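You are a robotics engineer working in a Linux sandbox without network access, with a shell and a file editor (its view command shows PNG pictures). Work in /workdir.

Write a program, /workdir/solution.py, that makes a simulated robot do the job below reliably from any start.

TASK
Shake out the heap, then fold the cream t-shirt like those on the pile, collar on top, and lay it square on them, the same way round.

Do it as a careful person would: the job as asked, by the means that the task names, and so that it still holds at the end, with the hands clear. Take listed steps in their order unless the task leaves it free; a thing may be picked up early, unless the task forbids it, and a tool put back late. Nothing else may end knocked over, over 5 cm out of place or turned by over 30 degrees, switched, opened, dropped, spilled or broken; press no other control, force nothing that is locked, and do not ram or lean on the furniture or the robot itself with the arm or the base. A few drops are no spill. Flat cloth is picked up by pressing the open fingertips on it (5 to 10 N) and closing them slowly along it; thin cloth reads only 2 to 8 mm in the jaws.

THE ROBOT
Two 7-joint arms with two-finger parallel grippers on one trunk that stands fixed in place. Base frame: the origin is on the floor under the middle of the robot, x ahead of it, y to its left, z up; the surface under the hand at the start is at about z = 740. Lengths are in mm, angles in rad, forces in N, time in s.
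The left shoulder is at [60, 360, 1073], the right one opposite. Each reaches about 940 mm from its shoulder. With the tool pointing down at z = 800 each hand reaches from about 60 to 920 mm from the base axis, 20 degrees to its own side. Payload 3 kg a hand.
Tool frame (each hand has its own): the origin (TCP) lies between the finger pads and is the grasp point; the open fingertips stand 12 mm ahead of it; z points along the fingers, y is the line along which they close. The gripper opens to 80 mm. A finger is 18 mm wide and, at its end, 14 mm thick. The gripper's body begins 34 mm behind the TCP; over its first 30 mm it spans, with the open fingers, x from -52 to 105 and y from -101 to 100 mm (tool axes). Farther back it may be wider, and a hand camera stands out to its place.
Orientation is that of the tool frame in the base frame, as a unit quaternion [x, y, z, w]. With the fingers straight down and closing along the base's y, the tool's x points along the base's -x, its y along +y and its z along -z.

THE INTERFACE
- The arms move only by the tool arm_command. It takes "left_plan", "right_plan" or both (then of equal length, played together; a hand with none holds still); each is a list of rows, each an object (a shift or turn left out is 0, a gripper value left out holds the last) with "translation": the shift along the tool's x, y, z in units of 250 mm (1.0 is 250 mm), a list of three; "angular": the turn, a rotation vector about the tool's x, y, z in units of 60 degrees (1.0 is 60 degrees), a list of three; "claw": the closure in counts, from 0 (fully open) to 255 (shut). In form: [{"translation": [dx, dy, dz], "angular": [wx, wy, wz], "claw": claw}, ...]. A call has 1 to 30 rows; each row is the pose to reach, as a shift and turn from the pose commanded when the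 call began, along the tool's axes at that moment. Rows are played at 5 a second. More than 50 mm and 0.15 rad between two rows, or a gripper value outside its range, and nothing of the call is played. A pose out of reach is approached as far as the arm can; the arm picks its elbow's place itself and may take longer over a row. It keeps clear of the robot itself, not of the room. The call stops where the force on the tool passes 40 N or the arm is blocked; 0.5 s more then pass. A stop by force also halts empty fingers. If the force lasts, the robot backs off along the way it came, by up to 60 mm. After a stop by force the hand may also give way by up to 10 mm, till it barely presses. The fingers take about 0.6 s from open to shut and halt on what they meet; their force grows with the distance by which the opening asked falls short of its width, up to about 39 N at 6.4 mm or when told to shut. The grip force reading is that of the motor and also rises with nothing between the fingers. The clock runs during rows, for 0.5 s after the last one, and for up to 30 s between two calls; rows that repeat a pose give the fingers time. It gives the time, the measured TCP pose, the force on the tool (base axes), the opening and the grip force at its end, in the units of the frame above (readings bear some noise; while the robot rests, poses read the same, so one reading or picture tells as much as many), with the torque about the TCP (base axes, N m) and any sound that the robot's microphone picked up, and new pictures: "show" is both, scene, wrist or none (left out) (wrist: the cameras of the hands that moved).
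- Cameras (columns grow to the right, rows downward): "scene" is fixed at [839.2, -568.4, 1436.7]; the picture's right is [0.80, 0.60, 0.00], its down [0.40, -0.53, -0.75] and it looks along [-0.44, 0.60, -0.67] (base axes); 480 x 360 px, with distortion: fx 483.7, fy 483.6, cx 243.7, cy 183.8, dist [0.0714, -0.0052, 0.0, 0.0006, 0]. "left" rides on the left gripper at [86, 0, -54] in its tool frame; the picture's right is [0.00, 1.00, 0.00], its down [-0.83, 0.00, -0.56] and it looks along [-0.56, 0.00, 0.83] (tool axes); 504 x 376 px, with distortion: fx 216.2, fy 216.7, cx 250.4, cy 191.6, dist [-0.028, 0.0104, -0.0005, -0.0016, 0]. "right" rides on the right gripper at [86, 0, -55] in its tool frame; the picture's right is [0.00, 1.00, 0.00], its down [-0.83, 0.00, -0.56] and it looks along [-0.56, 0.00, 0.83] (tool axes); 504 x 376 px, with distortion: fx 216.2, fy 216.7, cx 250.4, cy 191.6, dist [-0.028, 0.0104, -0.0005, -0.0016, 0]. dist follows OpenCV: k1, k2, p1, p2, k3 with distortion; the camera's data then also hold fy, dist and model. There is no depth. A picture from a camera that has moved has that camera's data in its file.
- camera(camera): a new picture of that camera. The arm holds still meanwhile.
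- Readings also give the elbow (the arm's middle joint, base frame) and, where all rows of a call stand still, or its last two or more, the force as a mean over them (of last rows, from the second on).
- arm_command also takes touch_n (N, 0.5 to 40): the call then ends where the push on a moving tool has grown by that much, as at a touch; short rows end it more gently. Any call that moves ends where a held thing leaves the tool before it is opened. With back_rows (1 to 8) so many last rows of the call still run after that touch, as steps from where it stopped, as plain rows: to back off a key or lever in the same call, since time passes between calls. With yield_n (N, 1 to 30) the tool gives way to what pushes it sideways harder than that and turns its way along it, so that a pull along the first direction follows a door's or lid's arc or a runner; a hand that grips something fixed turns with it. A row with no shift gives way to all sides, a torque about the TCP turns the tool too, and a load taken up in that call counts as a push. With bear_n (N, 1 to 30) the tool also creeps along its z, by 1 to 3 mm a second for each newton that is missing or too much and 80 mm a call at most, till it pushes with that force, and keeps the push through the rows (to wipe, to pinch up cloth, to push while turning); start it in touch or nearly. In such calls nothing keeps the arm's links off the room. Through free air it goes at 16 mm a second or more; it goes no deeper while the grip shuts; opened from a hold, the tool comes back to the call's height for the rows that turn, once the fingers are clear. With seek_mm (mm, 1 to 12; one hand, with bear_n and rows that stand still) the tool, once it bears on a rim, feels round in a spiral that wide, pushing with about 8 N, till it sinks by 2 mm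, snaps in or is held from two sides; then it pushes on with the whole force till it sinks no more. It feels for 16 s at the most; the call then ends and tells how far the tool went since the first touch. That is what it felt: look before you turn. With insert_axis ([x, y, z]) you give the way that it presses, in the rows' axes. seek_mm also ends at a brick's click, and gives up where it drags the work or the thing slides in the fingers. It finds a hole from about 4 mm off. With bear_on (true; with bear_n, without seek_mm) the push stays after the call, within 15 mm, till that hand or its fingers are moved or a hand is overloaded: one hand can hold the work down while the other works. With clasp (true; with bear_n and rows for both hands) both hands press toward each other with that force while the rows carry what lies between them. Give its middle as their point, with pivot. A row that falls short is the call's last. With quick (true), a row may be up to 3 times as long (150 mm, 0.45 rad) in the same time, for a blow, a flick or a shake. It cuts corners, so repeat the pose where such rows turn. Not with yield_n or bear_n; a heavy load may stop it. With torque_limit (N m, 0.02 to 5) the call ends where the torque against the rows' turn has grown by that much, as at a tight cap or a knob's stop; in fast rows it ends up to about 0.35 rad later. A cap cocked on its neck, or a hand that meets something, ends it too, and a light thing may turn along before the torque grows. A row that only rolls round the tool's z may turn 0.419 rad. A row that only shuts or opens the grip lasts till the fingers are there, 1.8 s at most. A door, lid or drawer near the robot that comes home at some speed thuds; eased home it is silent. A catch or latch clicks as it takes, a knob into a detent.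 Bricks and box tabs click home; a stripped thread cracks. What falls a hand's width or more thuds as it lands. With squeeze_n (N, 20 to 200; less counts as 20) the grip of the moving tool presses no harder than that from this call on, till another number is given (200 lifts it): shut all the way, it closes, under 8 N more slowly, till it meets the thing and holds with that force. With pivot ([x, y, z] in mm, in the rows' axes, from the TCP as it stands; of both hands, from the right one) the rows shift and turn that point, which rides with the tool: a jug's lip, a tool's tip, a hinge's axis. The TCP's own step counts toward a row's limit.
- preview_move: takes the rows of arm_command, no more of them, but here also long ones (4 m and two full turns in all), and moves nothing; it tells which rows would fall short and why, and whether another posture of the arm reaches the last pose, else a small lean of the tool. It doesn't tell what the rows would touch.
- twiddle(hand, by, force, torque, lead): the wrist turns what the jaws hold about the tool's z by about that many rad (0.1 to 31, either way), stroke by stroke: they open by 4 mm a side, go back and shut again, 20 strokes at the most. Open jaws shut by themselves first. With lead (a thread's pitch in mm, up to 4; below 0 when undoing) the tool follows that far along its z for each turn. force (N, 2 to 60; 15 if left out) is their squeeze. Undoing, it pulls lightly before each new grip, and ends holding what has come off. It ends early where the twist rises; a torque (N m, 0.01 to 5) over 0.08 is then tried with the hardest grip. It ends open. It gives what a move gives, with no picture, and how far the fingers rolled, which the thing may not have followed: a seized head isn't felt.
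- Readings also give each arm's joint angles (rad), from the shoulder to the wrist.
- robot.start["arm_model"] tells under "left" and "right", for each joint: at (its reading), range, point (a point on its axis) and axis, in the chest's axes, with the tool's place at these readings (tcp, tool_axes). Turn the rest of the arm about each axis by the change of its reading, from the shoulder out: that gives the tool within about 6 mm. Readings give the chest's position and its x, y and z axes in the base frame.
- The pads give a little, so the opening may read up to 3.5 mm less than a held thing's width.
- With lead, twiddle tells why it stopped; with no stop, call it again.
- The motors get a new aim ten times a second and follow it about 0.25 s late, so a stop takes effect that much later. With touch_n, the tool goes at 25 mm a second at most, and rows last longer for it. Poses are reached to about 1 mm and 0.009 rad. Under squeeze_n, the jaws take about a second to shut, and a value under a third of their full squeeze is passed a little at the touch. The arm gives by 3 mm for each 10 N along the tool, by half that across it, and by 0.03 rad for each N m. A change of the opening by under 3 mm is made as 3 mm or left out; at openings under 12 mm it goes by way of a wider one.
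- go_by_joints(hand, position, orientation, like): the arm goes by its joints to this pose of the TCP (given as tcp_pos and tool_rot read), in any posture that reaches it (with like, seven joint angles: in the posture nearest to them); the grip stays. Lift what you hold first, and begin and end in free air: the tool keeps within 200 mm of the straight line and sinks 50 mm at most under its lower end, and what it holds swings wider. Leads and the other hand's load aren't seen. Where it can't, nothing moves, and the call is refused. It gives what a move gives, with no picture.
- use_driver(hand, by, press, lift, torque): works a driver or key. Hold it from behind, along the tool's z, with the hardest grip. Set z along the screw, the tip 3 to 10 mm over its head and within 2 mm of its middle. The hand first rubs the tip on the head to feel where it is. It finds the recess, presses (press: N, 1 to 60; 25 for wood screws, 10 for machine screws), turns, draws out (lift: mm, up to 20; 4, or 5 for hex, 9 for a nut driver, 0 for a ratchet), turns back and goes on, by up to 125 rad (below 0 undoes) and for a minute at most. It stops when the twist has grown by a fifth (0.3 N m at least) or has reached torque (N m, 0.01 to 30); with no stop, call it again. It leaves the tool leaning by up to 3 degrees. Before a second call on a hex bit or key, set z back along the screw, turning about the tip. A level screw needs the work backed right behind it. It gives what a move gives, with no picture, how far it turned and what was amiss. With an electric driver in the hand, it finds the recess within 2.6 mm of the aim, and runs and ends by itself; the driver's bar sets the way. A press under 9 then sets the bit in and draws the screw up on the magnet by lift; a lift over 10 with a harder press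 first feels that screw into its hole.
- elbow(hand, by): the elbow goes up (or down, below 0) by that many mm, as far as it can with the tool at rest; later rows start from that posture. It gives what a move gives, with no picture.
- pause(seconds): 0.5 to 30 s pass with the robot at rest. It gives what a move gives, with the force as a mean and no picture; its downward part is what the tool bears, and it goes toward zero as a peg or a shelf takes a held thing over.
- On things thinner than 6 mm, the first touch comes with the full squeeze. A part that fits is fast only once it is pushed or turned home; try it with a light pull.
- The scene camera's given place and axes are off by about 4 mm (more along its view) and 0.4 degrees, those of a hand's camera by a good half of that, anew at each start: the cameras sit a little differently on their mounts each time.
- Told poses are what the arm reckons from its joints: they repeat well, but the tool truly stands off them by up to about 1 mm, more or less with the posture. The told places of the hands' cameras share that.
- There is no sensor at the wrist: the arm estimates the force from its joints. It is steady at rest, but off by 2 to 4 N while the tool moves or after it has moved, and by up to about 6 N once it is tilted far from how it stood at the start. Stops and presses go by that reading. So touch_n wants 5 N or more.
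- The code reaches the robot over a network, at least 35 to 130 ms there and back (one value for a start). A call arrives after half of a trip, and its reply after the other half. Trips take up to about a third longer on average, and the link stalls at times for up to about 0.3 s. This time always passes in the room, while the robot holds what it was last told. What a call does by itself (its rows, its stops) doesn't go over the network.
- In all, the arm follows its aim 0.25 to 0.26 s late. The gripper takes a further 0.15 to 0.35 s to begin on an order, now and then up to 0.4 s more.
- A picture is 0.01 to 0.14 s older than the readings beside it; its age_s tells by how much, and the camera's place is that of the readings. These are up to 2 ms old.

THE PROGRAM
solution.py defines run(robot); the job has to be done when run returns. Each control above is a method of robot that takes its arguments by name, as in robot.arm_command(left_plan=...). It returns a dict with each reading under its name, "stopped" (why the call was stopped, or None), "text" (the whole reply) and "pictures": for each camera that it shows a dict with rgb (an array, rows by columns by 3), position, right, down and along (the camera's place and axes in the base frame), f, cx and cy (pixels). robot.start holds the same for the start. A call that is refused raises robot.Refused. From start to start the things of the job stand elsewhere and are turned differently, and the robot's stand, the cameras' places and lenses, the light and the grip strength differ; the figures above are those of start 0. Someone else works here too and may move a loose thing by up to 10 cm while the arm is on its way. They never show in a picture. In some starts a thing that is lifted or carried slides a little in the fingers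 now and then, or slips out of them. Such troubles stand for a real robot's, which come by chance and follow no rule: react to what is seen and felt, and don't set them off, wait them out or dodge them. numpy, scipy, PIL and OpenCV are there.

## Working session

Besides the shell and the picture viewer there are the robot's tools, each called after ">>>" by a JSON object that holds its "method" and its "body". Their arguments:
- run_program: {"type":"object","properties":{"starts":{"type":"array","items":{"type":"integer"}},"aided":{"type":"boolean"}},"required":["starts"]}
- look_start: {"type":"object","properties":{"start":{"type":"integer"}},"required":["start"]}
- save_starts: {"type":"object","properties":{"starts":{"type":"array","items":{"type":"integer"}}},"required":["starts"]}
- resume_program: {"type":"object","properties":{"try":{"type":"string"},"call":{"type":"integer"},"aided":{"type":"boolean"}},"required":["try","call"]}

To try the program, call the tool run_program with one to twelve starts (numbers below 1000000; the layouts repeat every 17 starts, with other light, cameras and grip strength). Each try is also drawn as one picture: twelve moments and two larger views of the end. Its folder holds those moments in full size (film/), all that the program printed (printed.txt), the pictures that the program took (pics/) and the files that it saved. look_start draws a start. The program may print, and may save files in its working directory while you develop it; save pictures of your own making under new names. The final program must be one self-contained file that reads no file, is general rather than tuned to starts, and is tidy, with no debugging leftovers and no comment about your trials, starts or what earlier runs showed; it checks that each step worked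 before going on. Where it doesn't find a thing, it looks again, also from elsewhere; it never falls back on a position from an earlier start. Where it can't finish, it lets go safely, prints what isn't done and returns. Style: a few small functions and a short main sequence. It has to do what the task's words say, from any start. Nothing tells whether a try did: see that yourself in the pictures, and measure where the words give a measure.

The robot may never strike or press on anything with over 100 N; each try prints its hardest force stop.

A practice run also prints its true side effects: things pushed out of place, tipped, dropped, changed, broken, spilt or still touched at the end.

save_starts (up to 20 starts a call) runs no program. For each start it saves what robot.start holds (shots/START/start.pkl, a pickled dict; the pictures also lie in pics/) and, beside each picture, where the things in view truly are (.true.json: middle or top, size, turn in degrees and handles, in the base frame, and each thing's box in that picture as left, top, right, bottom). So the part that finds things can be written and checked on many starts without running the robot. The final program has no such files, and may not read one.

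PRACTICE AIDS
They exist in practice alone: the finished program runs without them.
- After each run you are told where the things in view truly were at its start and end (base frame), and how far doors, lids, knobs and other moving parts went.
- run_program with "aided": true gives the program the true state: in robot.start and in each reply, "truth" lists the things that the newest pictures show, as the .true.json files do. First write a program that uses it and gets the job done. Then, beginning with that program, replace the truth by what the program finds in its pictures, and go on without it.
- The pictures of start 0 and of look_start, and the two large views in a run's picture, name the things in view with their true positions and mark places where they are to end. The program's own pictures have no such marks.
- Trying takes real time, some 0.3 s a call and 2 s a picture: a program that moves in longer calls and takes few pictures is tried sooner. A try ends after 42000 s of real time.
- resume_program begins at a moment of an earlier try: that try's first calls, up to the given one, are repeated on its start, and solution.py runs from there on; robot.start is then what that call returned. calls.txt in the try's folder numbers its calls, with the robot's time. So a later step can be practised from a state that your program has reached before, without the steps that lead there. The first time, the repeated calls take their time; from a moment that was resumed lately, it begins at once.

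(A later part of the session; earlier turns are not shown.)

```bash
cd /workdir; cat dev/wrap.py dev/x1.py dev/world.py dev/mock.py dev/all.sh dev/lib2.py dev/sub.py dev/brief.sh
```

```text
# ================================================================ development harness (not part of the final program)
import sys as _sys, time as _time
_LOG = open("log.txt", "w")
CLOCK_LIMIT = 215
def log(*a): print(*a, file=_LOG, flush=True)
def _short(v):
    if isinstance(v, (tuple, list)): return "(" + ", ".join(_short(x) for x in v) + ")"
    if isinstance(v, np.ndarray): return str(np.round(v, 1).tolist()) if v.size < 7 else f"<area {int(v.sum() * 4)}>"
    if isinstance(v, (float, np.floating)): return f"{v:.1f}"
    if isinstance(v, Table): return f"front {v.front} left {v.left} pile {v.pile.round(1)} shirt {v.shirt.round()}"
    return "" if isinstance(v, View) else str(v)
def _traced(name):
    f = globals()[name]
    def wrapped(*a, **k):
        r = f(*a, **k); log("   *", name, _short(r)); return r
    globals()[name] = wrapped
for _n in "survey find_box find_tip find_hem find_collar find_flat plan_flat plan_stretch look_at_shirt".split(): _traced(_n)
def _stackf():
    f, st = _sys._getframe(1), []
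    while f: st.append(f.f_code.co_name); f = f.f_back
    return st
class _TimeUp(BaseException): pass
class _Proxy:
    def __init__(s, robot): s.r, s.start, s.Refused, s.n, s.clock = robot, robot.start, robot.Refused, 0, 0
    def __getattr__(s, name):
        def call(**k):
            if s.clock > CLOCK_LIMIT + s.start.get("clock", 0): raise _TimeUp
            f, st = _sys._getframe(1), []
            while f: st.append(f.f_code.co_name); f = f.f_back
            st = [x for x in st[:st.index("run")] if x not in ("play", "go", "wrapped", "<listcomp>", "fold_and_stack", "pictures", "attempt", "<genexpr>", "shake_out")][:2][::-1]
            t = _time.time(); s.n += 1
            try: r = getattr(s.r, name)(**k)
            except s.Refused as e: log(s.n, "REFUSED", name, e); raise
            s.clock = r.get("clock", s.clock)
            try: s.note(name, k, r, st)
            except Exception as e: log("log failed", repr(e))
            return r
        return call
    def note(s, name, k, r, st):
            if name == "camera":
                T = [t for t in r.get("truth", []) if t["name"] == "cream t-shirt"]
                log(s.n, "pic", k["camera"], *[[np.array(c).astype(int).tolist() for c in t["own_corners"] + [t["neck"]]] + [t["top_z"]] for t in T if k["camera"] != "left"],
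                    *[("outline", np.array(t["corners"]).astype(int).tolist()) for t in T if "check_stack" in _stackf()],
                    *[(np.round(t["centre"]).tolist(), t["yaw"] + 90) for t in r.get("truth", []) if "folded" in t["name"] and "look_at_pile" in st])
            else:
                hs = [h for h in HANDS if h + "_plan" in k or k.get("hand") == h]
                log(s.n, f"[{s.clock:.0f}]", "/".join(st), *[f"{h[0]} {np.round(r[h + '_tcp_pos']).astype(int).tolist()} w{r[h + '_width']:.1f} g{r[h + '_finger_force']:.0f} f{norm(np.array(r[h + '_contact_force'])):.0f}" for h in hs], (r["stopped"] or "")[:140])
_run = run
_print = print
def print(*a, **k):
    _print(*a, **k)
    if "file" not in k: log("!!", *a)
def run(robot):
    try: _run(_Proxy(robot))
    except _TimeUp: print("time limit of the harness")

_strip = check_strip
def check_strip(arms, table, guess):
    mask = look_at_shirt(arms, table)[1]
    pose, width, length = find_box(mask, guess[2])
    table.expect(table.shirt, place([100, 250], pose)[0])
    E = np.array([[edge_from(mask, place([0, v], pose)[0], way(pose[2] + 90 * SIDE[h])) for h in HANDS] for v in (0, -190, -100, 100, 220)])
    log("   fill", round(area(mask) / width / length, 2), "widths at 0,-190,-100,100,220", norm(E[:, 0] - E[:, 1]).round())
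    if width > 270 or length < 440: raise Setback("bad strip")
    return pose, E[0]
_stack = check_stack
def check_stack(arms, table):
    try: _stack(arms, table)
    except Setback as e: log("   CHECK FAILED", e)
    if MOCK: return
    a = table.pile[2]
    for yaw, d in ((a + 90, 260), (a - 90, 230), (a, 200)):
        try: arms.pictures({"right": (at(table.pile[:2] - d * way(yaw), 900), tool(yaw + 180 if False else yaw, 0))})
        except Setback as e: log("   side view", e)
_fas = fold_and_stack
def fold_and_stack(arms, table, afresh):
    global DRAPE, FOLD_LINE
    if min(norm(table.pile_home[:2] - np.array([(477,-438),(647,-552),(491,-555),(482,-125),(419,-190),(548,-174)]))) < 15:
        FOLD_LINE = np.array([[102, 48], [101, 470]], float)
        DRAPE = [(38, 415, 6, 0), (43, 380, 6, 0), (198, 220, 6, 0), (228, 200, 6, 0), (150, 180, 4, 15), (55, 85, 1, 15), (5, 38, 0, 15), (-3, 30, 0, 15)]
        log("VARIANT mild")
    return _fas(arms, table, afresh)
MOCK = "kin" in _sys.modules
"""Mock robot with a toy world that is drawn into the hand cameras. usage: world.py solution.py starts..."""
import sys,os,inspect,runpy,pickle,traceback
sys.path.insert(0,'/workdir/dev')
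import mock,kin
exec(open('/workdir/dev/lib2.py').read())
HALF=np.vstack([NECK_TO_SLEEVE,[[175,185],[173,491]]]); SHIRT=np.vstack([HALF,(HALF*[-1,1])[::-1]])
def pose_from(a,b,A,B):
    ang=heading(B-A)-heading(np.diff(place([a,b],vec(0,0,0)),axis=0)[0]); p=vec(0,0,ang); p[:2]=(A+B)/2-place([a,b],p).mean(0); return p
class World(mock.Mock):
    def __init__(s,n):
        super().__init__(n); k=n%17; s.front=GP[k][0]-189; s.left=GP[k][1]-35; s.pile=PILE[k].copy(); s.tip=vec(*CUFF[k])+[12,0]
        s.heap=s.tip+[-20,135]; s.shapes=[s.heap+85*way(np.arange(0,360,20.)),s.tip+np.array([[-15,0],[15,0],[10,90],[-25,90]])]; s.print=None; s.packet=False; s.base={h:s.start['pictures'][h] for h in HANDS}
        s.rel={}
        for h in HANDS:
            R=Rotation.from_quat(s.start[h+'_tool_rot']).inv(); b=s.base[h]
            s.rel[h]={k:R.apply(np.array(b[k])-(np.array(s.start[h+'_tcp_pos']) if k=='position' else 0)) for k in('position','right','down','along')}
    def stack(s): return [f.function for f in inspect.stack(0)]
    def arm_command(s,**kw):
        st=s.stack(); s.label='/'.join(f for f in st[1:6][::-1] if f not in('play','go','arm_command','<module>','run','wrapped','call'))
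        r=super().arm_command(**kw); L,R=(r[h+'_tcp_pos'][:2] for h in HANDS)
        for h in HANDS:
            P,Rr,pts,_=kin.fk(h,s.q[h],True); B=P+mock.BODY@Rr.T
            if h=='right' and min(pts[3][1]-70,B[:,1].min())<s.left-1245+40: s.notes.append(f'  start {s.n} {s.label}: WALL elbow {pts[3].round()}')
            if ((B[:,1]>s.left-5)&(B[:,2]<870)).any(): s.notes.append(f'  start {s.n} {s.label}: CLUTTER {P.round()}')
            if B[:,0].max()>s.front+700: s.notes.append(f'  start {s.n} {s.label}: BACK {P.round()}')
        if 'shake_by_tip' in st and r['left_tcp_pos'][2]<1080 and s.w['left']<10 and 'take_tips' not in st:
            d=way(-60.); s.shapes=[place([[0,0],[70,70],[70,400],[-70,400],[-70,70]],np.r_[L+230*d,-60])]; s.print=None
        if 'release' in st and 'play' in st and 'go' not in st:
            s.print=None
            if 'put_down' in st: s.shapes=[s.shapes[0],R+np.array([[-15,62],[15,62],[50,-300],[-50,-300]])]
            elif 'lay_stretched' in st and os.environ.get('DIAG') and 'open_by_sleeves' not in st: s.shapes=[place(np.array([p for p in SHIRT if tuple(p)!=(173,491)])*[-1,1],pose_from([-262,130],[160,460],L,R))]
            elif 'lay_stretched' in st: p=pose_from([250,130],[-250,130],L,R); s.shapes=[place([[265,115],[173,190],[173,491],[-173,491],[-173,190],[-265,115]],p)]; s.print=p
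            elif 'spread' in st:
                f=[f for f in inspect.stack(0) if f.function=='spread'][0].frame.f_locals; p=f['plan']; s.shapes=[place(SHIRT,p)]; s.print=p
                if os.environ.get('TWICE') and not getattr(s,'once',0): s.once=1; s.shapes=[place(SHIRT*[0.94,0.93]+[0,30],p)]
            elif 'fold_sides' in st:
                f=[f for f in inspect.stack(0) if f.function=='fold_sides'][0].frame.f_locals; p=f['plan']; s.shapes=[place(rectangle(210,0,486),p)]; s.print=p
            elif any(f.startswith('lay_') for f in st): s.shapes=[]
        if 'slide_pile' in st:
            f=[f for f in inspect.stack(0) if f.function=='slide_pile'][0].frame.f_locals; s.pile=pushed(f['table'].pile,f['target'])
        return r
    def camera(s,camera):
        r=super().camera(camera); P,R=kin.fk(camera,s.q[camera]); pic=dict(s.base[camera])
        for k,v in s.rel[camera].items(): pic[k]=R@v+(P if k=='position' else 0)
        im=np.zeros((376,504,3),np.uint8); im[:]=(60,60,60)
        def poly(Q,z,col):
            Q=trace(np.vstack([Q,Q[:1]]),10); uv=project(pic,np.c_[Q,np.full(len(Q),z)]); uv=uv[uv[:,0]!=-99]
            if len(uv)>2: cv2.fillPoly(im,[(uv*16).astype(np.int32)],col,cv2.LINE_AA,4)
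        def leaves(p,v,z):
            for u in(-45,0,45):
                for dv in(-25,0,25): poly(place([u*(1-dv/50)/1.5,v+dv],p)+7*way(np.arange(0,360,45.)),z,(110,112,75))
        im[:]=(120,112,98); poly(np.array([[-100,-900],[s.front,-900],[s.front,900],[-100,900]]),740,(60,60,60))
        poly(np.array([[160,0],[350,0],[350,130],[160,130]])+[s.front,s.left],740,(190,150,100))
        for Q in s.shapes: poly(Q,744,(190,174,143))
        if s.print is not None: leaves(s.print,160,744)
        poly(place(rectangle(202,-112,114),s.pile),781,(190,174,143)); leaves(s.pile,55,781)
        pic['rgb']=np.clip(im+np.random.default_rng(0).normal(0,1.5,im.shape),0,255).astype(np.uint8); r['pictures']={camera:pic}; return r
if __name__=='__main__':
    os.makedirs('/tmp/mock',exist_ok=True); f=os.path.abspath(sys.argv[1]); os.chdir('/tmp/mock')
    for n in map(int,sys.argv[2:]):
        m=World(n)
        try: runpy.run_path(f)['run'](m)
        except Exception as e: print('FAILED',m.label); traceback.print_exc(limit=-3)
        print(f'start {n}: {m.t:.0f}s {m.calls} calls')
        if m.notes: print('\n'.join(dict.fromkeys(m.notes[:14])))
"""Kinematic stand-in for the robot: checks row limits, reach, joint limits and clearances."""
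import pickle,json,numpy as np,sys
sys.path.insert(0,'/workdir/dev')
from scipy.spatial.transform import Rotation as Rot
import kin
def segd(a,b,c,d):
    s=np.linspace(0,1,9)[:,None]
    return np.linalg.norm((a+(b-a)*s)[:,None]-(c+(d-c)*s)[None],axis=-1).min()
def track(h,q,p,R,n=25):
    m=kin.ST['arm_model'][h]; lo,hi=np.array(m['range']).T
    for i in range(n):
        P,Rr,pts,axs=kin.fk(h,q,True)
        e=np.r_[(p-P)/300,Rot.from_matrix(R@Rr.T).as_rotvec()]
        J=np.vstack([np.cross(axs,P-pts).T/300,axs.T]); free=np.ones(7)
        for _ in range(2):
            Jf=J*free; Jp=Jf.T@np.linalg.inv(Jf@Jf.T+0.001*np.eye(6)); d=Jp@e
            if i<2:
                g=np.zeros(7); g[:3]=np.cross(axs[:3],pts[3]-pts[0])[:,2]/330*0.15; g+=-0.5*(np.clip(q-(hi-.4),0,None)-np.clip(lo+.4-q,0,None))
                d+=(np.eye(7)-Jp@Jf)@g*free
            free=free*~(((q<=lo+1e-6)&(d<0))|((q>=hi-1e-6)&(d>0)))
        d*=min(1,0.2/(np.abs(d).max()+1e-9)); q=np.clip(q+d,lo,hi)
        if i>2 and np.abs(e).max()<1e-3: break
    return q
BODY=np.array([[x,y,z] for x,w in((-52,100),(35,100),(105,30)) for y in(-w,w) for z in(-34,-64)])
def capsules(h,q):
    P,R,pts,_=kin.fk(h,q,True); z=R[:,2]
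    return [(pts[1],pts[3],65),(pts[3],pts[4],60),(pts[4],P-210*z,60),(P-260*z,P-110*z,52),(P-65*z+75*R[:,1],P-65*z-75*R[:,1],35),(P-60*z,P-60*z+90*R[:,0],25),(P,P-40*z,15)]
class Mock:
    class Refused(Exception): pass
    mock=True
    def __init__(s,n,verbose=True):
        s.start=pickle.load(open(f'/workdir/shots/{n}/start.pkl','rb')); s.n=n
        s.start['truth']=json.load(open(f'/workdir/shots/{n}/pics/000_right.true.json'))['things']
        s.q={h:np.array(s.start[h+'_joint angles']) for h in('left','right')}; s.t=0; s.w={'left':80,'right':80}; s.calls=0; s.notes=[]; s.label=''
    def reply(s,stopped=None):
        r={'clock':s.t,'stopped':stopped,'text':'','pictures':{}}
        for h in s.q:
            P,R=kin.fk(h,s.q[h]); r.update({h+'_tcp_pos':P,h+'_tool_rot':Rot.from_matrix(R).as_quat(),h+'_width':s.w[h],h+'_finger_force':20,h+'_contact_force':[0,0,0],h+'_joint angles':s.q[h]})
        return r
    def camera(s,camera):
        s.calls+=1; r=s.reply(); r['pictures']={camera:None}; return r
    def go_by_joints(s,hand,position,orientation,like):
        s.calls+=1; s.t+=2; s.q[hand]=track(hand,np.array(like),np.array(position),Rot.from_quat(orientation).as_matrix(),60); return s.reply()
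    def pause(s,seconds): s.t+=seconds; return s.reply()
    def arm_command(s,left_plan=None,right_plan=None,quick=False,**o):
        s.calls+=1
        plans={h:p for h,p in(('left',left_plan),('right',right_plan)) if p}
        assert len({len(p) for p in plans.values()})==1
        base={h:kin.fk(h,s.q[h]) for h in plans}; prev={h:(np.zeros(3),Rot.identity()) for h in plans}; bad={}
        def note(k,v,txt):
            if k not in bad or v>bad[k][0]: bad[k]=(v,txt)
        for i in range(len(next(iter(plans.values())))):
            for h,p in plans.items():
                d=np.array(p[i].get('translation',[0,0,0]))*250; a=Rot.from_rotvec(np.array(p[i].get('angular',[0,0,0]))*np.pi/3); k=3 if quick else 1
                assert np.linalg.norm(d-prev[h][0])<=50*k and (prev[h][1].inv()*a).magnitude()<=0.15*k,('step',s.calls,i,np.linalg.norm(d-prev[h][0]),(prev[h][1].inv()*a).magnitude())
                prev[h]=(d,a); P=base[h][0]+base[h][1]@d; R=base[h][1]@a.as_matrix()
                q0=s.q[h]; s.q[h]=q=track(h,q0,P,R); Pp,Rr,pts,_=kin.fk(h,q,True)
                if 'claw' in p[i]: s.w[h]=max(4,80*(1-p[i]['claw']/255))
                e=np.linalg.norm(P-Pp); ea=Rot.from_matrix(R@Rr.T).magnitude()
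                if e>3 or ea>.02: note('short'+h,e,f'{h} SHORT {e:.0f}mm {ea:.2f} at {P.round()} q={q.round(2)}')
                r=np.linalg.norm(pts[4]-pts[0])
                if r>708: note('str'+h,r,f'{h} stretched {r:.0f} at {P.round()}')
                lo,hi=np.array(kin.ST['arm_model'][h]['range']).T; mg=np.minimum(q-lo,hi-q); mg[3]=hi[3]-q[3]
                if mg.min()<0.07: note('lim'+h,-mg.min(),f'{h} joint{mg.argmin()+1} margin {mg.min():.2f} at {P.round()} q={q.round(2)}')
                z=(P+BODY@R.T)[:,2].min()
                if z<748: note('low'+h,-z,f'{h} body z {z:.0f} at {P.round()}')
            gap=min(segd(a,b,c,d)-r1-r2 for a,b,r1 in capsules('left',s.q['left']) for c,d,r2 in capsules('right',s.q['right']))
            if gap<(0 if 'pile' in s.label or 'release' in s.label or 'pictures' in s.label else 25): note('gap',-gap,f'arms gap {gap:.0f} at L{kin.fk("left",s.q["left"])[0].round()} R{kin.fk("right",s.q["right"])[0].round()}')
            s.t+=0.2
        s.t+=0.6
        for v,txt in bad.values(): s.notes.append(f'  start {s.n} call {s.calls} t={s.t:.0f} {s.label}: {txt}')
        return s.reply()
if __name__=='__main__':
    import runpy,os
    os.makedirs('/tmp/mock',exist_ok=True); f=os.path.abspath(sys.argv[1]); os.chdir('/tmp/mock')
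    for n in map(int,sys.argv[2:]):
        m=Mock(n)
        try: runpy.run_path(f)['run'](m)
        except AssertionError as e: print('FAILED',m.label,e)
        print(f'start {n}: {m.t:.0f}s {m.calls} calls'); 
        if m.notes: print('\n'.join(m.notes))
cd /workdir; cat src/[0-9]_*.py dev/wrap.py $1 > /tmp/main.py; sed 's#"log.txt"#"log2.txt"#' /tmp/main.py > /tmp/main2.py
(python3 dev/world.py /tmp/main.py 0 1 2 3 4 5 6 7 8 > /tmp/o1 2>&1 & python3 dev/world.py /tmp/main2.py 9 10 11 12 13 14 15 16 > /tmp/o2 2>&1; wait); cat /tmp/o1 /tmp/o2 | cut -c1-170
import sys,time,os,glob,json; sys.path.insert(0,'/workdir/dev'); sys.path.insert(0,'/workdir')
from vis import load, grid as gridlines
from mont import mont
for _f in sorted(glob.glob('/workdir/src/[0-9]_*.py')): exec(compile(open(_f).read(),_f,'exec'))
def cell(p): return np.moveaxis((np.asarray(p,float)[...,:2]-GRID[0,0])/CELL,-1,0)
def rgbtop(pic,z=744):
    im=cv2.remap(pic['rgb'],project(pic,np.dstack([GRID,np.full(GRID.shape[:2],z)])),None,cv2.INTER_CUBIC)
    return np.clip(im[...,::-1]*(200/np.percentile(im,98)),0,255).astype(np.uint8).copy()
def dots(im,P,col,r=1):
    for p in np.reshape(P,(-1,2)): cv2.circle(im,tuple(int(round(v)) for v in cell(p)[::-1]),r,col,-1)
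def crop(im,x0,x1,y0,y1,s=1):
    a,b=np.maximum(cell([x0,y0]).astype(int),0),cell([x1,y1]).astype(int); im=im[a[0]:b[0],a[1]:b[1]]
    return cv2.resize(im,None,fx=s,fy=s,interpolation=cv2.INTER_CUBIC)
GP={0:(524,257),1:(424,357),2:(474,657),3:(474,207),4:(424,657),5:(474,307),6:(474,657),7:(424,707),8:(524,157),9:(424,607),10:(424,707),11:(424,557),12:(424,357),13:(424,557),14:(424,557),15:(424,657),16:(424,357)}
PILE={0:(543,-515,-81),1:(477,-438,-108),2:(531,-206,-100),3:(481,-605,-97),4:(580,-185,-93),5:(647,-552,-120),6:(548,-174,-98),7:(482,-125,-111),8:(623,-598,-58),9:(498,-287,-71),10:(598,-57,-69),11:(592,-210,-74),12:(491,-555,-112),13:(419,-190,-108),14:(544,-327,-78),15:(552,-162,-105),16:(498,-436,-104)}
PILE={k:vec(v[0],v[1],v[2]+90) for k,v in PILE.items()}
CUFF={0:(614,-280),1:(651,-167),2:(675,116),3:(590,-403),4:(608,127),5:(650,-269),6:(600,74),7:(567,160),8:(640,-407),9:(533,13),10:(586,217),11:(558,-58),12:(607,-252),13:(588,25),14:(607,-1),15:(604,137),16:(531,-181)}
def pics(d): return sorted(glob.glob(d+'/pics/*.png'))
import re,ast
def shots(d):
    """(call, camera, file, truth, label of the move before) for each picture of a run"""
    F=[f for f in pics(d) if not os.path.basename(f).startswith('000')]; out=[]; last=''; hist=[]
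    for l in open(d+'/log.txt'):
        w=l.split()
        if len(w)>2 and w[1]=='pic':
            m=re.search(r'\[\[.*?\], [\d.]+\]',l); f=F[len(out)]; assert w[2] in f,(l,f)
            out.append(dict(call=int(w[0]),cam=w[2],file=f,truth=np.array(ast.literal_eval(m.group(0))[:5]) if m else None,hist=hist[-6:]))
        elif len(w)>2 and w[1].startswith('[') and w[0].isdigit() and 'unwind' not in w[2]: hist=hist+[w[2]]
    return out
def looks(d):
    S=shots(d); return [(a,b) for a,b in zip(S,S[1:]) if a['cam']=='left' and b['cam']=='right' and b['call']==a['call']+1]
def both(a,b,z=744):
    A,B=load(a['file']),load(b['file']); ia,ib=rgbtop(A,z),rgbtop(B,z); sa,sb=top_view(A,z)[1],top_view(B,z)[1]
    wa=sa/(1+(norm(GRID-A['position'][:2])/200)**8); wb=sb/(1+(norm(GRID-B['position'][:2])/200)**8)
    return ((ia*wa[...,None]+ib*wb[...,None])/(wa+wb+1e-12)[...,None]).astype(np.uint8),A,B
def mark(im,T):
    if T is not None:
        for k,p in enumerate(T): cv2.putText(im,'0123N'[k],tuple(int(v) for v in cell(p)[::-1]+[-4,4]),0,0.45,(0,0,255),1)
def sub(f,*pairs):
    s=open(f).read()
    for a,b in pairs:
        assert s.count(a)>=1,(f,a); s=s.replace(a,b)
    open(f,'w').write(s)
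#!/bin/bash
# brief.sh run start [max lines]
grep -v "pic left\|release\|unwind\|survey\|VARIANT\|take_tip r \|take_tip l \|look_at_shirt l\|_shake_pic\|look_at_shirt (" runs/$1_start$2/log.txt | sed 's/the force on the tool passed its limit/FORCE/; s/(the readings.*//; s/shake_out\///; s/, /,/g' | awk '!(/pinch/ && / g0 /&& !/FORCE/)' | cut -c1-150 | head -${3:-200}
```

```bash
cd /workdir; time bash dev/all.sh dev/x1.py 2>&1 | cut -c1-260 | head -120
```

```text
The shirt lies folded on the pile.
start 0: 168s 86 calls
The shirt lies folded on the pile.
start 1: 162s 85 calls
  start 1 call 38 t=75 pictures: left joint1 margin 0.00 at [324.  81. 874.] q=[ 2.86  0.21 -1.91  2.83  0.5   0.31 -0.77]
The shirt lies folded on the pile.
start 2: 136s 73 calls
The shirt lies folded on the pile.
start 3: 183s 96 calls
The shirt lies folded on the pile.
start 4: 138s 73 calls
The shirt lies folded on the pile.
start 5: 173s 86 calls
The shirt lies folded on the pile.
start 6: 140s 74 calls
The shirt lies folded on the pile.
start 7: 136s 71 calls
  start 7 call 45 t=93 fold_sides: left joint4 margin 0.06 at [311. 262. 928.] q=[ 0.38 -0.54  0.08  2.98 -0.14  0.88  0.28]
The shirt lies folded on the pile.
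start 8: 190s 100 calls
  start 8 spread: CLUTTER [383.   7. 772.]
  start 8 spread/release: CLUTTER [383.   7. 773.]
  start 8 release: CLUTTER [383.   7. 843.]
  start 8 fold_sides: CLUTTER [485.  26. 770.]
  start 8 fold_sides/release: CLUTTER [485.  26. 771.]
  start 8 release: CLUTTER [485.  26. 841.]
  start 8 call 73 t=136 pinch: arms gap -10 at L[ 678. -103.  768.] R[ 638. -174.  768.]
  start 8 call 74 t=137 lay_on_pile/pinch: arms gap -10 at L[ 678. -103.  761.] R[ 638. -174.  761.]
  start 8 call 75 t=139 lay_on_pile/pinch: arms gap -10 at L[ 678. -103.  755.] R[ 638. -174.  755.]
  start 8 call 76 t=140 lay_on_pile/release: arms gap -10 at L[ 678. -103.  756.] R[ 638. -174.  756.]
  start 8 call 77 t=142 release: arms gap -10 at L[ 678. -103.  826.] R[ 638. -174.  826.]
  start 8 call 78 t=143 pinch: arms gap -10 at L[ 678. -103.  830.] R[ 638. -174.  830.]
  start 8 call 79 t=144 lay_on_pile/pinch: arms gap -10 at L[ 678. -103.  761.] R[ 638. -174.  761.]
  start 8 call 80 t=146 lay_on_pile/pinch: arms gap -10 at L[ 678. -103.  755.] R[ 638. -174.  755.]
The shirt lies folded on the pile.
start 9: 137s 72 calls
The shirt lies folded on the pile.
start 10: 141s 71 calls
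  start 10 call 35 t=78 spread: left body z 744 at [253. 333. 772.]
  start 10 call 36 t=79 spread/release: left body z 745 at [253. 333. 773.]
The shirt lies folded on the pile.
start 11: 138s 73 calls
The shirt lies folded on the pile.
start 12: 167s 85 calls
The shirt lies folded on the pile.
start 13: 136s 72 calls
The shirt lies folded on the pile.
start 14: 137s 72 calls
The shirt lies folded on the pile.
start 15: 138s 73 calls
The shirt lies folded on the pile.
start 16: 163s 85 calls
  start 16 call 38 t=76 pictures: left joint1 margin 0.03 at [334.  99. 874.] q=[ 2.83  0.23 -1.92  2.84  0.61  0.32 -0.98]
real	0m53.848s
user	1m36.976s
sys	0m1.512s
```

```bash
cd /workdir; python3 dev/world.py /tmp/main.py 8 >/dev/null; grep -v "pic \|release\|unwind" /tmp/mock/log.txt | cut -c1-170 | sed -n 1,110p
```

```text
1 [3] survey l [370, 330, 1150] w80.0 g20 f0 r [440, -300, 1150] w80.0 g20 f0 
4 [6] survey/look_at_pile r [647, -624, 1080] w80.0 g20 f0 
   * find_box ([622.2, -598.4, 32.0], 204.8, 229.0)
   * survey front 336.0 left 120.0 pile [ 622.2 -598.4   32. ] shirt [ 634. -280.]
6 [9] look_at_shirt l [560, -90, 1080] w80.0 g20 f0 r [560, -470, 1080] w80.0 g20 f0 
   * look_at_shirt (, <area 24820>)
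   * find_hem ([992.6, -55.9, 43.5], 21.3)
   * find_collar ([728.3, -295.9, 9.6], 12.5)
   * find_flat ([952.6, -95.9, 43.3], 24.0)
   * find_tip ([648.1, -392.1], 89.2)
9 [11] open_up l [450, 300, 1120] w80.0 g20 f0 
10 [14] take_tips/pinch r [648, -392, 768] w52.1 g20 f0 
11 [15] take_tips/pinch r [648, -392, 755] w52.1 g20 f0 
12 [17] take_tips/pinch r [648, -388, 755] w4.0 g20 f0 
13 [21] open_up/put_down l [450, 300, 1120] w80.0 g20 f0 r [560, -100, 778] w4.0 g20 f0 
16 [26] look_at_shirt l [540, -60, 1080] w80.0 g20 f0 r [540, -440, 1080] w80.0 g20 f0 
   * look_at_shirt (, <area 41692>)
   * find_hem ([1014.5, -270.6, -5.5], 17.0)
   * find_collar ([532.5, -406.7, 202.5], 9.2)
   * find_flat ([974.5, -310.6, -11.0], 24.0)
   * find_tip ([558.7, -51.5], -86.0)
19 [29] open_up r [450, -381, 1120] w80.0 g20 f0 
20 [31] take_tips/pinch l [559, -51, 768] w52.1 g20 f0 
21 [32] take_tips/pinch l [559, -51, 755] w52.1 g20 f0 
22 [34] take_tips/pinch l [559, -55, 755] w4.0 g20 f0 
23 [38] open_up/shake_by_tip l [547, -170, 1400] w4.0 g20 f0 r [450, -530, 1120] w80.0 g20 f0 
24 [41] shake_by_tip/shake l [547, -170, 1400] w4.0 g20 f0 
25 [44] open_up/shake_by_tip l [530, 29, 1070] w4.0 g20 f0 
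26 [46] open_up/shake_by_tip r [563, -349, 1040] w80.0 g20 f0 
   * find_tip ([635.6, -155.7], 119.3)
28 [49] take_tips/pinch r [636, -156, 768] w52.1 g20 f0 
29 [50] take_tips/pinch r [636, -156, 755] w52.1 g20 f0 
30 [52] take_tips/pinch r [634, -152, 755] w4.0 g20 f0 
   * plan_stretch [756.0, -250.4, 0.0]
31 [56] open_up/lay_stretched l [476, -45, 1170] w4.0 g20 f0 r [476, -455, 1170] w4.0 g20 f0 
32 [57] open_up/lay_stretched l [476, 10, 1170] w4.0 g20 f0 r [476, -510, 1170] w4.0 g20 f0 
33 [59] lay_stretched/shake l [476, 10, 1170] w4.0 g20 f0 r [476, -510, 1170] w4.0 g20 f0 
34 [62] open_up/lay_stretched l [756, -10, 775] w4.0 g20 f0 r [756, -490, 775] w4.0 g20 f0 
37 [67] look_at_shirt l [560, -60, 1080] w80.0 g20 f0 r [560, -440, 1080] w80.0 g20 f0 
   * look_at_shirt (, <area 139564>)
   * find_hem ([884.1, -250.3, 0.0], 1.0)
   * find_collar ([687.7, -408.2, 294.4], 5.3)
   * find_flat ([787.9, -257.5, -1.0], 7.3)
40 [70] spread/pinch l [401, -96, 768] w39.8 g20 f0 r [402, -406, 768] w39.8 g20 f0 
41 [71] spread/pinch l [401, -96, 755] w39.8 g20 f0 r [402, -406, 755] w39.8 g20 f0 
42 [73] spread/pinch l [418, -96, 755] w4.0 g20 f0 r [419, -406, 755] w4.0 g20 f0 
   * plan_flat [836.0, -190.4, -5.0]
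43 [77] spread l [690, -20, 1290] w4.0 g20 f0 r [663, -333, 1290] w4.0 g20 f0 
44 [79] spread/shake l [690, -20, 1290] w4.0 g20 f0 r [663, -333, 1290] w4.0 g20 f0 
45 [85] spread l [383, 7, 772] w4.0 g20 f0 r [356, -306, 772] w4.0 g20 f0 
48 [90] look_at_shirt l [560, 21, 1080] w80.0 g20 f0 r [560, -359, 1080] w80.0 g20 f0 
   * look_at_shirt (, <area 180768>)
   * find_hem ([836.7, -186.0, -4.5], 1.8)
   * find_collar ([837.9, -189.1, -4.7], 0.5)
   * find_flat ([837.6, -190.6, -5.0], 0.3)
52 [96] fold_sides/pinch l [374, -57, 768] w43.9 g20 f0 r [798, -84, 768] w43.9 g20 f0 
53 [97] fold_sides/pinch l [374, -57, 755] w43.9 g20 f0 r [798, -84, 756] w43.9 g20 f0 
54 [99] fold_sides/pinch l [374, -57, 755] w4.0 g20 f0 r [798, -84, 756] w4.0 g20 f0 
55 [103] fold_sides l [485, 21, 1155] w4.0 g20 f0 r [820, -250, 1155] w4.0 g20 f0 
56 [108] fold_sides l [485, 26, 770] w4.0 g20 f0 r [859, -190, 770] w4.0 g20 f0 
59 [113] check_strip/look_at_shirt l [560, 14, 1080] w80.0 g20 f0 r [560, -366, 1080] w80.0 g20 f0 
   * look_at_shirt (, <area 103924>)
   * find_box ([635.8, -176.8, -30.0], 214.3, 489.1)
   fill 0.99 widths at 0,-190,-100,100,220 [214. 214. 213. 213. 213.]
62 [117] slide_pile l [450, 300, 1120] w80.0 g20 f0 r [703, -727, 800] w80.0 g20 f0 
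63 [118] slide_pile r [703, -727, 756] w80.0 g20 f0 
64 [123] slide_pile r [568, -515, 756] w80.0 g20 f0 
65 [125] slide_pile r [590, -571, 930] w80.0 g20 f0 
66 [129] slide_pile/look_at_pile r [546, -406, 1080] w80.0 g20 f0 
   * find_box ([551.2, -319.6, 59.7], 446.1, 476.7)
68 [130] slide_pile/look_at_pile r [571, -320, 1080] w80.0 g20 f0 
   * find_box ([552.0, -315.3, 60.0], 446.4, 485.0)
70 [133] check_strip/look_at_shirt l [560, 13, 1080] w80.0 g20 f0 r [560, -367, 1080] w80.0 g20 f0 
   * look_at_shirt (, <area 74636>)
   * find_box ([636.0, -177.1, -29.9], 213.5, 489.5)
   fill 0.71 widths at 0,-190,-100,100,220 [125. 157. 125. 125. 214.]
73 [136] lay_on_pile/pinch l [678, -103, 768] w49.9 g20 f0 r [638, -174, 768] w49.9 g20 f0 
74 [137] lay_on_pile/pinch l [678, -103, 755] w49.9 g20 f0 r [638, -174, 755] w49.9 g20 f0 
75 [139] lay_on_pile/pinch l [678, -103, 755] w4.0 g20 f0 r [638, -174, 755] w4.0 g20 f0 
78 [143] lay_on_pile/pinch l [678, -103, 768] w59.9 g20 f0 r [638, -174, 768] w59.9 g20 f0 
79 [144] lay_on_pile/pinch l [678, -103, 755] w59.9 g20 f0 r [638, -174, 755] w59.9 g20 f0 
80 [146] lay_on_pile/pinch l [678, -103, 755] w4.0 g20 f0 r [638, -174, 755] w4.0 g20 f0 
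83 [150] lay_on_pile/pinch l [678, -103, 768] w70.0 g20 f0 r [638, -174, 768] w70.0 g20 f0 
84 [151] lay_on_pile/pinch l [678, -103, 755] w70.0 g20 f0 r [638, -174, 755] w70.0 g20 f0 
85 [153] lay_on_pile/pinch l [678, -103, 755] w4.0 g20 f0 r [638, -174, 755] w4.0 g20 f0 
86 [159] lay_on_pile l [583, -177, 1066] w4.0 g20 f0 r [656, -220, 1066] w4.0 g20 f0 
87 [162] lay_on_pile l [464, -383, 817] w4.0 g20 f0 r [537, -426, 817] w4.0 g20 f0 
90 [169] check_stack/look_at_pile l [450, 300, 1120] w80.0 g20 f0 r [572, -315, 1080] w80.0 g20 f0 
   * find_box ([525.1, -404.4, 21.3], 199.3, 223.1)
92 [171] check_stack/look_at_pile r [545, -404, 1080] w80.0 g20 f0 
   * find_box ([524.3, -406.7, 21.1], 199.2, 223.1)
   CHECK FAILED the shirt does not lie square on the pile
94 [176] return_pile/slide_pile l [450, 300, 1120] w80.0 g20 f0 r [417, -237, 800] w80.0 g20 f0 
95 [178] return_pile/slide_pile r [417, -237, 757] w80.0 g20 f0 
96 [185] return_pile/slide_pile r [685, -483, 757] w80.0 g20 f0 
97 [186] return_pile/slide_pile r [686, -496, 757] w80.0 g20 f0 
98 [188] return_pile/slide_pile r [718, -445, 930] w80.0 g20 f0 
99 [190] slide_pile/look_at_pile r [642, -598, 1080] w80.0 g20 f0 
   * find_box ([620.5, -597.9, -31.9], 199.5, 222.8)
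!! The shirt lies folded on the pile.
```

```bash
cd /workdir; grep -n "slide\|look_at_pile\|find_box\|find_folded\|plan_pile" runs/025_start220/log.txt | cut -c1-220; grep -n "pic right" runs/025_start220/log.txt | grep "(\[" | sed 's/\[\[.*\]\], [0-9.]*\]//' | cut -c1-200
```

```text
4:4 [4] survey/look_at_pile r [528, -445, 1080] w80.0 g0 f2 
6:   * find_box ([497.6, -437.4, -14.0], 201.8, 225.1)
8:VARIANT slide True drag 4
62:48 [107] slide_pile l [449, 300, 1119] w31.6 g0 f1 r [462, -584, 804] w80.0 g0 f1 
63:49 [109] slide_pile r [460, -584, 756] w80.0 g0 f1 
64:50 [112] slide_pile r [511, -475, 757] w80.0 g0 f2 
65:51 [114] slide_pile r [513, -535, 929] w80.0 g0 f2 
66:52 [117] look_at_pile r [526, -356, 1080] w80.0 g0 f1 
68:   * find_box ([498.0, -362.4, 5.6], 202.1, 224.7)
73:   * find_box ([484.1, 22.9, 18.5], 216.5, 488.7)
81:63 [146] look_at_pile l [450, 299, 1121] w80.0 g0 f1 r [518, -363, 1080] w80.0 g0 f1 
83:   * find_box ([503.9, -349.5, 7.9], 265.5, 242.5)
84:65 [150] slide_pile l [450, 301, 1120] w80.0 g0 f1 r [482, -206, 800] w80.0 g0 f1 
85:66 [152] slide_pile r [484, -208, 758] w80.0 g0 f1 
86:67 [155] slide_pile r [510, -318, 758] w80.0 g0 f2 
87:68 [157] slide_pile r [517, -258, 930] w80.0 g0 f3 
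88:69 [160] look_at_pile r [520, -438, 1079] w80.0 g0 f1 
90:   * find_box ([499.6, -435.2, -7.9], 250.2, 241.2)
5:5 pic right [[492, -101, 775], [486, -77, 741], [537, -23, 741], [531, -181, 751], [586, -77, 742], 832.0] ([498.0, -436.0, 771.0], -14.0) ([508.0, -437.0, 750.0], -17.0)
67:53 pic right [[238, -9, 742], [290, -122, 742], [588, 105, 741], [629, 12, 748], [698, 116, 742], 766.0] ([498.0, -361.0, 771.0], 6.0) ([511.0, -357.0, 750.0], 3.0)
82:64 pic right [[569, -246, 761], [598, -460, 795], [570, -371, 796], [599, -267, 786], [623, -355, 779], 832.0] ([498.0, -361.0, 771.0], 6.0) ([511.0, -357.0, 750.0], 3.0)
89:70 pic right [[598, -341, 760], [563, -559, 794], [559, -467, 796], [615, -373, 786], [615, -464, 780], 831.0] ([493.0, -437.0, 771.0], -10.0) ([504.0, -442.0, 750.0], -12.0)
```

```bash
cd /workdir; for n in 10 7 1; do python3 dev/world.py /tmp/main.py $n >/dev/null; echo == $n; grep -v "pic \|release\|unwind" /tmp/mock/log.txt | grep "survey front\|plan_\|spread\|fold_sides\|lay_on_pile l\|look_at_shirt l\|find_box" | cut -c1-150; done; bash dev/brief.sh 025 214 60 | tail -32
```

```text
== 10
   * find_box ([597.4, -57.4, 21.0], 204.5, 229.2)
   * survey front 236.0 left 666.0 pile [597.4 -57.4  21. ] shirt [579. 344.]
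6 [9] look_at_shirt l [559, 534, 1080] w80.0 g20 f0 r [559, 154, 1080] w80.0 g20 f0 
   * plan_stretch [786.0, 278.6, -10.0]
27 [61] look_at_shirt l [560, 495, 1080] w80.0 g20 f0 r [560, 115, 1080] w80.0 g20 f0 
30 [63] spread/pinch l [464, 494, 768] w39.8 g20 f0 r [410, 188, 768] w39.8 g20 f0 
31 [64] spread/pinch l [464, 494, 755] w39.8 g20 f0 r [410, 188, 755] w39.8 g20 f0 
32 [66] spread/pinch l [480, 491, 755] w4.0 g20 f0 r [427, 185, 755] w4.0 g20 f0 
   * plan_flat [746.0, 302.6, 15.0]
33 [70] spread l [551, 413, 1290] w4.0 g20 f0 r [632, 110, 1290] w4.0 g20 f0 
34 [73] spread/shake l [551, 413, 1290] w4.0 g20 f0 r [632, 110, 1290] w4.0 g20 f0 
35 [78] spread l [253, 333, 772] w4.0 g20 f0 r [335, 30, 772] w4.0 g20 f0 
38 [83] look_at_shirt l [489, 429, 1080] w80.0 g20 f0 r [489, 49, 1080] w80.0 g20 f0 
41 [87] fold_sides/pinch l [728, 191, 768] w43.9 g20 f0 r [314, 91, 768] w43.9 g20 f0 
42 [88] fold_sides/pinch l [728, 191, 755] w43.9 g20 f0 r [314, 91, 755] w43.9 g20 f0 
43 [90] fold_sides/pinch l [728, 191, 755] w4.0 g20 f0 r [314, 91, 755] w4.0 g20 f0 
44 [94] fold_sides l [720, 359, 1155] w4.0 g20 f0 r [436, 33, 1155] w4.0 g20 f0 
45 [99] fold_sides l [768, 306, 770] w4.0 g20 f0 r [437, 28, 770] w4.0 g20 f0 
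   * find_box ([597.4, -57.5, 21.0], 204.6, 229.3)
50 [107] check_strip/look_at_shirt l [528, 443, 1080] w80.0 g20 f0 r [528, 63, 1080] w80.0 g20 f0 
   * find_box ([549.8, 254.5, 39.9], 213.7, 488.7)
66 [131] lay_on_pile l [692, 72, 1066] w4.0 g20 f0 r [754, -90, 1066] w4.0 g20 f0 
67 [134] lay_on_pile l [470, -14, 817] w4.0 g20 f0 r [532, -175, 817] w4.0 g20 f0 
   * find_box ([596.5, -57.3, 21.0], 199.3, 223.1)
== 7
   * find_box ([481.4, -124.8, -21.0], 204.7, 228.9)
   * survey front 236.0 left 666.0 pile [ 481.4 -124.8  -21. ] shirt [561. 287.]
6 [8] look_at_shirt l [541, 477, 1080] w80.0 g20 f0 r [541, 97, 1080] w80.0 g20 f0 
   * plan_stretch [716.0, 211.2, -10.0]
27 [55] look_at_shirt l [548, 427, 1080] w80.0 g20 f0 r [548, 47, 1080] w80.0 g20 f0 
30 [57] spread/pinch l [394, 425, 768] w39.8 g20 f0 r [340, 120, 768] w39.8 g20 f0 
31 [59] spread/pinch l [394, 425, 755] w39.8 g20 f0 r [340, 120, 755] w39.8 g20 f0 
32 [61] spread/pinch l [411, 422, 755] w4.0 g20 f0 r [357, 117, 755] w4.0 g20 f0 
   * plan_flat [816.0, 127.2, -20.0]
33 [65] spread l [719, 329, 1290] w4.0 g20 f0 r [612, 34, 1290] w4.0 g20 f0 
34 [67] spread/shake l [719, 329, 1290] w4.0 g20 f0 r [612, 34, 1290] w4.0 g20 f0 
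35 [72] spread l [430, 435, 772] w4.0 g20 f0 r [323, 140, 772] w4.0 g20 f0 
38 [77] look_at_shirt l [560, 401, 1080] w80.0 g20 f0 r [560, 21, 1080] w80.0 g20 f0 
41 [81] fold_sides/pinch l [336, 193, 768] w43.9 g20 f0 r [737, 48, 768] w43.9 g20 f0 
42 [82] fold_sides/pinch l [336, 193, 755] w43.9 g20 f0 r [737, 48, 758] w43.9 g20 f0 
43 [84] fold_sides/pinch l [336, 193, 755] w4.0 g20 f0 r [737, 48, 756] w4.0 g20 f0 
44 [88] fold_sides l [261, 124, 1155] w4.0 g20 f0 r [680, 20, 1155] w4.0 g20 f0 
45 [93] fold_sides l [254, 107, 770] w4.0 g20 f0 r [660, -40, 770] w4.0 g20 f0 
   * find_box ([481.3, -124.7, -20.9], 204.6, 229.1)
50 [104] check_strip/look_at_shirt l [485, 317, 1080] w80.0 g20 f0 r [485, -63, 1080] w80.0 g20 f0 
   * find_box ([508.0, 126.6, -20.1], 214.3, 489.2)
66 [128] lay_on_pile l [639, -91, 1066] w4.0 g20 f0 r [576, -255, 1066] w4.0 g20 f0 
67 [131] lay_on_pile l [416, -6, 817] w4.0 g20 f0 r [354, -170, 817] w4.0 g20 f0 
   * find_box ([480.3, -124.7, -21.0], 199.2, 223.4)
== 1
   * find_box ([476.3, -437.8, -18.0], 204.7, 229.4)
   * survey front 236.0 left 320.0 pile [ 476.3 -437.8  -18. ] shirt [644. -40.]
6 [7] look_at_shirt l [560, 150, 1080] w80.0 g20 f0 r [560, -230, 1080] w80.0 g20 f0 
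   * plan_stretch [726.0, -65.8, 0.0]
27 [53] look_at_shirt l [556, 124, 1080] w80.0 g20 f0 r [556, -256, 1080] w80.0 g20 f0 
30 [55] spread/pinch l [370, 90, 768] w39.8 g20 f0 r [370, -220, 768] w39.8 g20 f0 
31 [57] spread/pinch l [370, 90, 755] w39.8 g20 f0 r [370, -220, 755] w39.8 g20 f0 
32 [59] spread/pinch l [387, 90, 755] w4.0 g20 f0 r [387, -220, 755] w4.0 g20 f0 
   * plan_flat [786.0, 78.2, 20.0]
33 [63] spread l [582, 171, 1290] w4.0 g20 f0 r [689, -124, 1290] w4.0 g20 f0 
34 [65] spread/shake l [582, 171, 1290] w4.0 g20 f0 r [689, -124, 1290] w4.0 g20 f0 
35 [70] spread l [293, 66, 772] w4.0 g20 f0 r [400, -229, 772] w4.0 g20 f0 
38 [75] look_at_shirt l [535, 184, 1080] w80.0 g20 f0 r [535, -196, 1080] w80.0 g20 f0 
42 [81] fold_sides/pinch l [707, 158, 768] w43.9 g20 f0 r [307, 12, 768] w43.9 g20 f0 
43 [82] fold_sides/pinch l [707, 158, 755] w43.9 g20 f0 r [307, 12, 755] w43.9 g20 f0 
44 [84] fold_sides/pinch l [707, 158, 755] w4.0 g20 f0 r [307, 12, 755] w4.0 g20 f0 
45 [87] fold_sides l [703, 118, 1155] w4.0 g20 f0 r [276, 51, 1155] w4.0 g20 f0 
46 [92] fold_sides l [687, 180, 770] w4.0 g20 f0 r [270, 68, 770] w4.0 g20 f0 
49 [98] check_strip/look_at_shirt l [499, 217, 1080] w80.0 g20 f0 r [499, -163, 1080] w80.0 g20 f0 
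   * find_box ([521.4, 27.5, 15.1], 214.3, 489.1)
   * find_box ([491.3, -349.7, -2.7], 204.3, 228.2)
58 [115] check_strip/look_at_shirt l [501, 217, 1080] w80.0 g20 f0 r [501, -163, 1080] w80.0 g20 f0 
   * find_box ([521.4, 27.4, 14.9], 214.2, 489.4)
74 [139] lay_on_pile l [630, -269, 1066] w4.0 g20 f0 r [622, -443, 1066] w4.0 g20 f0 
75 [142] lay_on_pile l [392, -258, 817] w4.0 g20 f0 r [384, -432, 817] w4.0 g20 f0 
   * find_box ([490.4, -349.9, -2.7], 199.0, 223.2)
   * find_box ([474.4, -437.6, -16.7], 199.0, 223.2)
36 [80] spread l [663,408,771] w2.6 g17 f1 r [717,120,772] w2.3 g18 f1 
41 pic right [[298,338,742],[362,28,745],[639,98,741],[584,456,741],[698,259,755],784.0]
   * find_flat ([768.5,296.4,13.9],8.5)
43 [92] spread/pinch l [310,328,760] w2.0 g12 f11 r [381,42,755] w6.4 g7 f8 
   * plan_flat [756.0,277.2,10.0]
44 [96] spread l [573,394,1280] w2.0 g12 f1 r [625,101,1280] w6.4 g6 f1 
46 pic scene [[547,364,1246],[619,96,1260],[748,108,963],[633,378,897],[670,204,846],1292.0]
47 [105] spread l [279,346,772] w1.7 g11 f1 r [330,50,772] w5.8 g4 f1 
52 pic right [[283,316,745],[307,54,742],[663,92,744],[605,376,741],[723,209,754],783.0]
   * find_flat ([768.2,224.2,6.5],8.2)
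!! Setback: an edge of the shirt is not where it should be
57 pic right [[283,316,745],[307,54,742],[663,92,744],[605,376,741],[723,209,754],783.0]
   * find_hem ([766.8,244.0,5.1],6.9)
   * find_collar ([504.6,53.4,274.1],6.6)
   * find_tip ([575.6,402.1],-81.9)
58 [118] open_up r [450,-300,1120] w80.0 g0 f1 
60 [124] take_tip/pinch l [577,398,756] w5.2 g17 f7 
61 [128] open_up/shake_by_tip l [549,229,1398] w4.6 g41 f3 r [450,-300,1120] w80.0 g0 f1 
63 pic scene [[620,161,1088],[507,229,912],[558,210,959],[558,200,1384],[575,134,1189],1410.0]
64 [134] open_up/shake_by_tip l [531,430,1070] w4.6 g41 f2 
65 [137] open_up/shake_by_tip r [565,52,1041] w80.0 g0 f1 
67 pic right [[584,422,749],[505,261,741],[553,262,741],[535,403,1049],[576,373,849],1081.0]
   * find_tip ([475.8,227.7],72.7)
69 [144] take_tip/pinch r [477,232,756] w7.8 g12 f2 
   * plan_stretch [786.0,277.2,-10.0]
70 [147] open_up/lay_stretched l [547,528,1170] w4.3 g41 f2 r [474,124,1169] w7.2 g21 f3 
71 [150] open_up/lay_stretched l [552,557,1170] w4.3 g42 f6 r [467,94,1170] w7.0 g20 f6 stopped in row 3 (right hand): the force on the tool changed b
73 pic scene [[549,318,948],[483,130,1144],[555,129,973],[547,523,1149],[575,374,1003],1186.0]
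74 [155] open_up/lay_stretched l [825,494,778] w4.3 g41 f2 r [748,64,776] w7.0 g20 f2 
79 pic right [[564,303,745],[747,98,754],[598,113,741],[821,454,751],[642,368,743],778.0]
   * find_hem ([1017.9,271.8,-0.4],10.3)
   * find_collar ([647.5,387.7,142.7],5.6)
```

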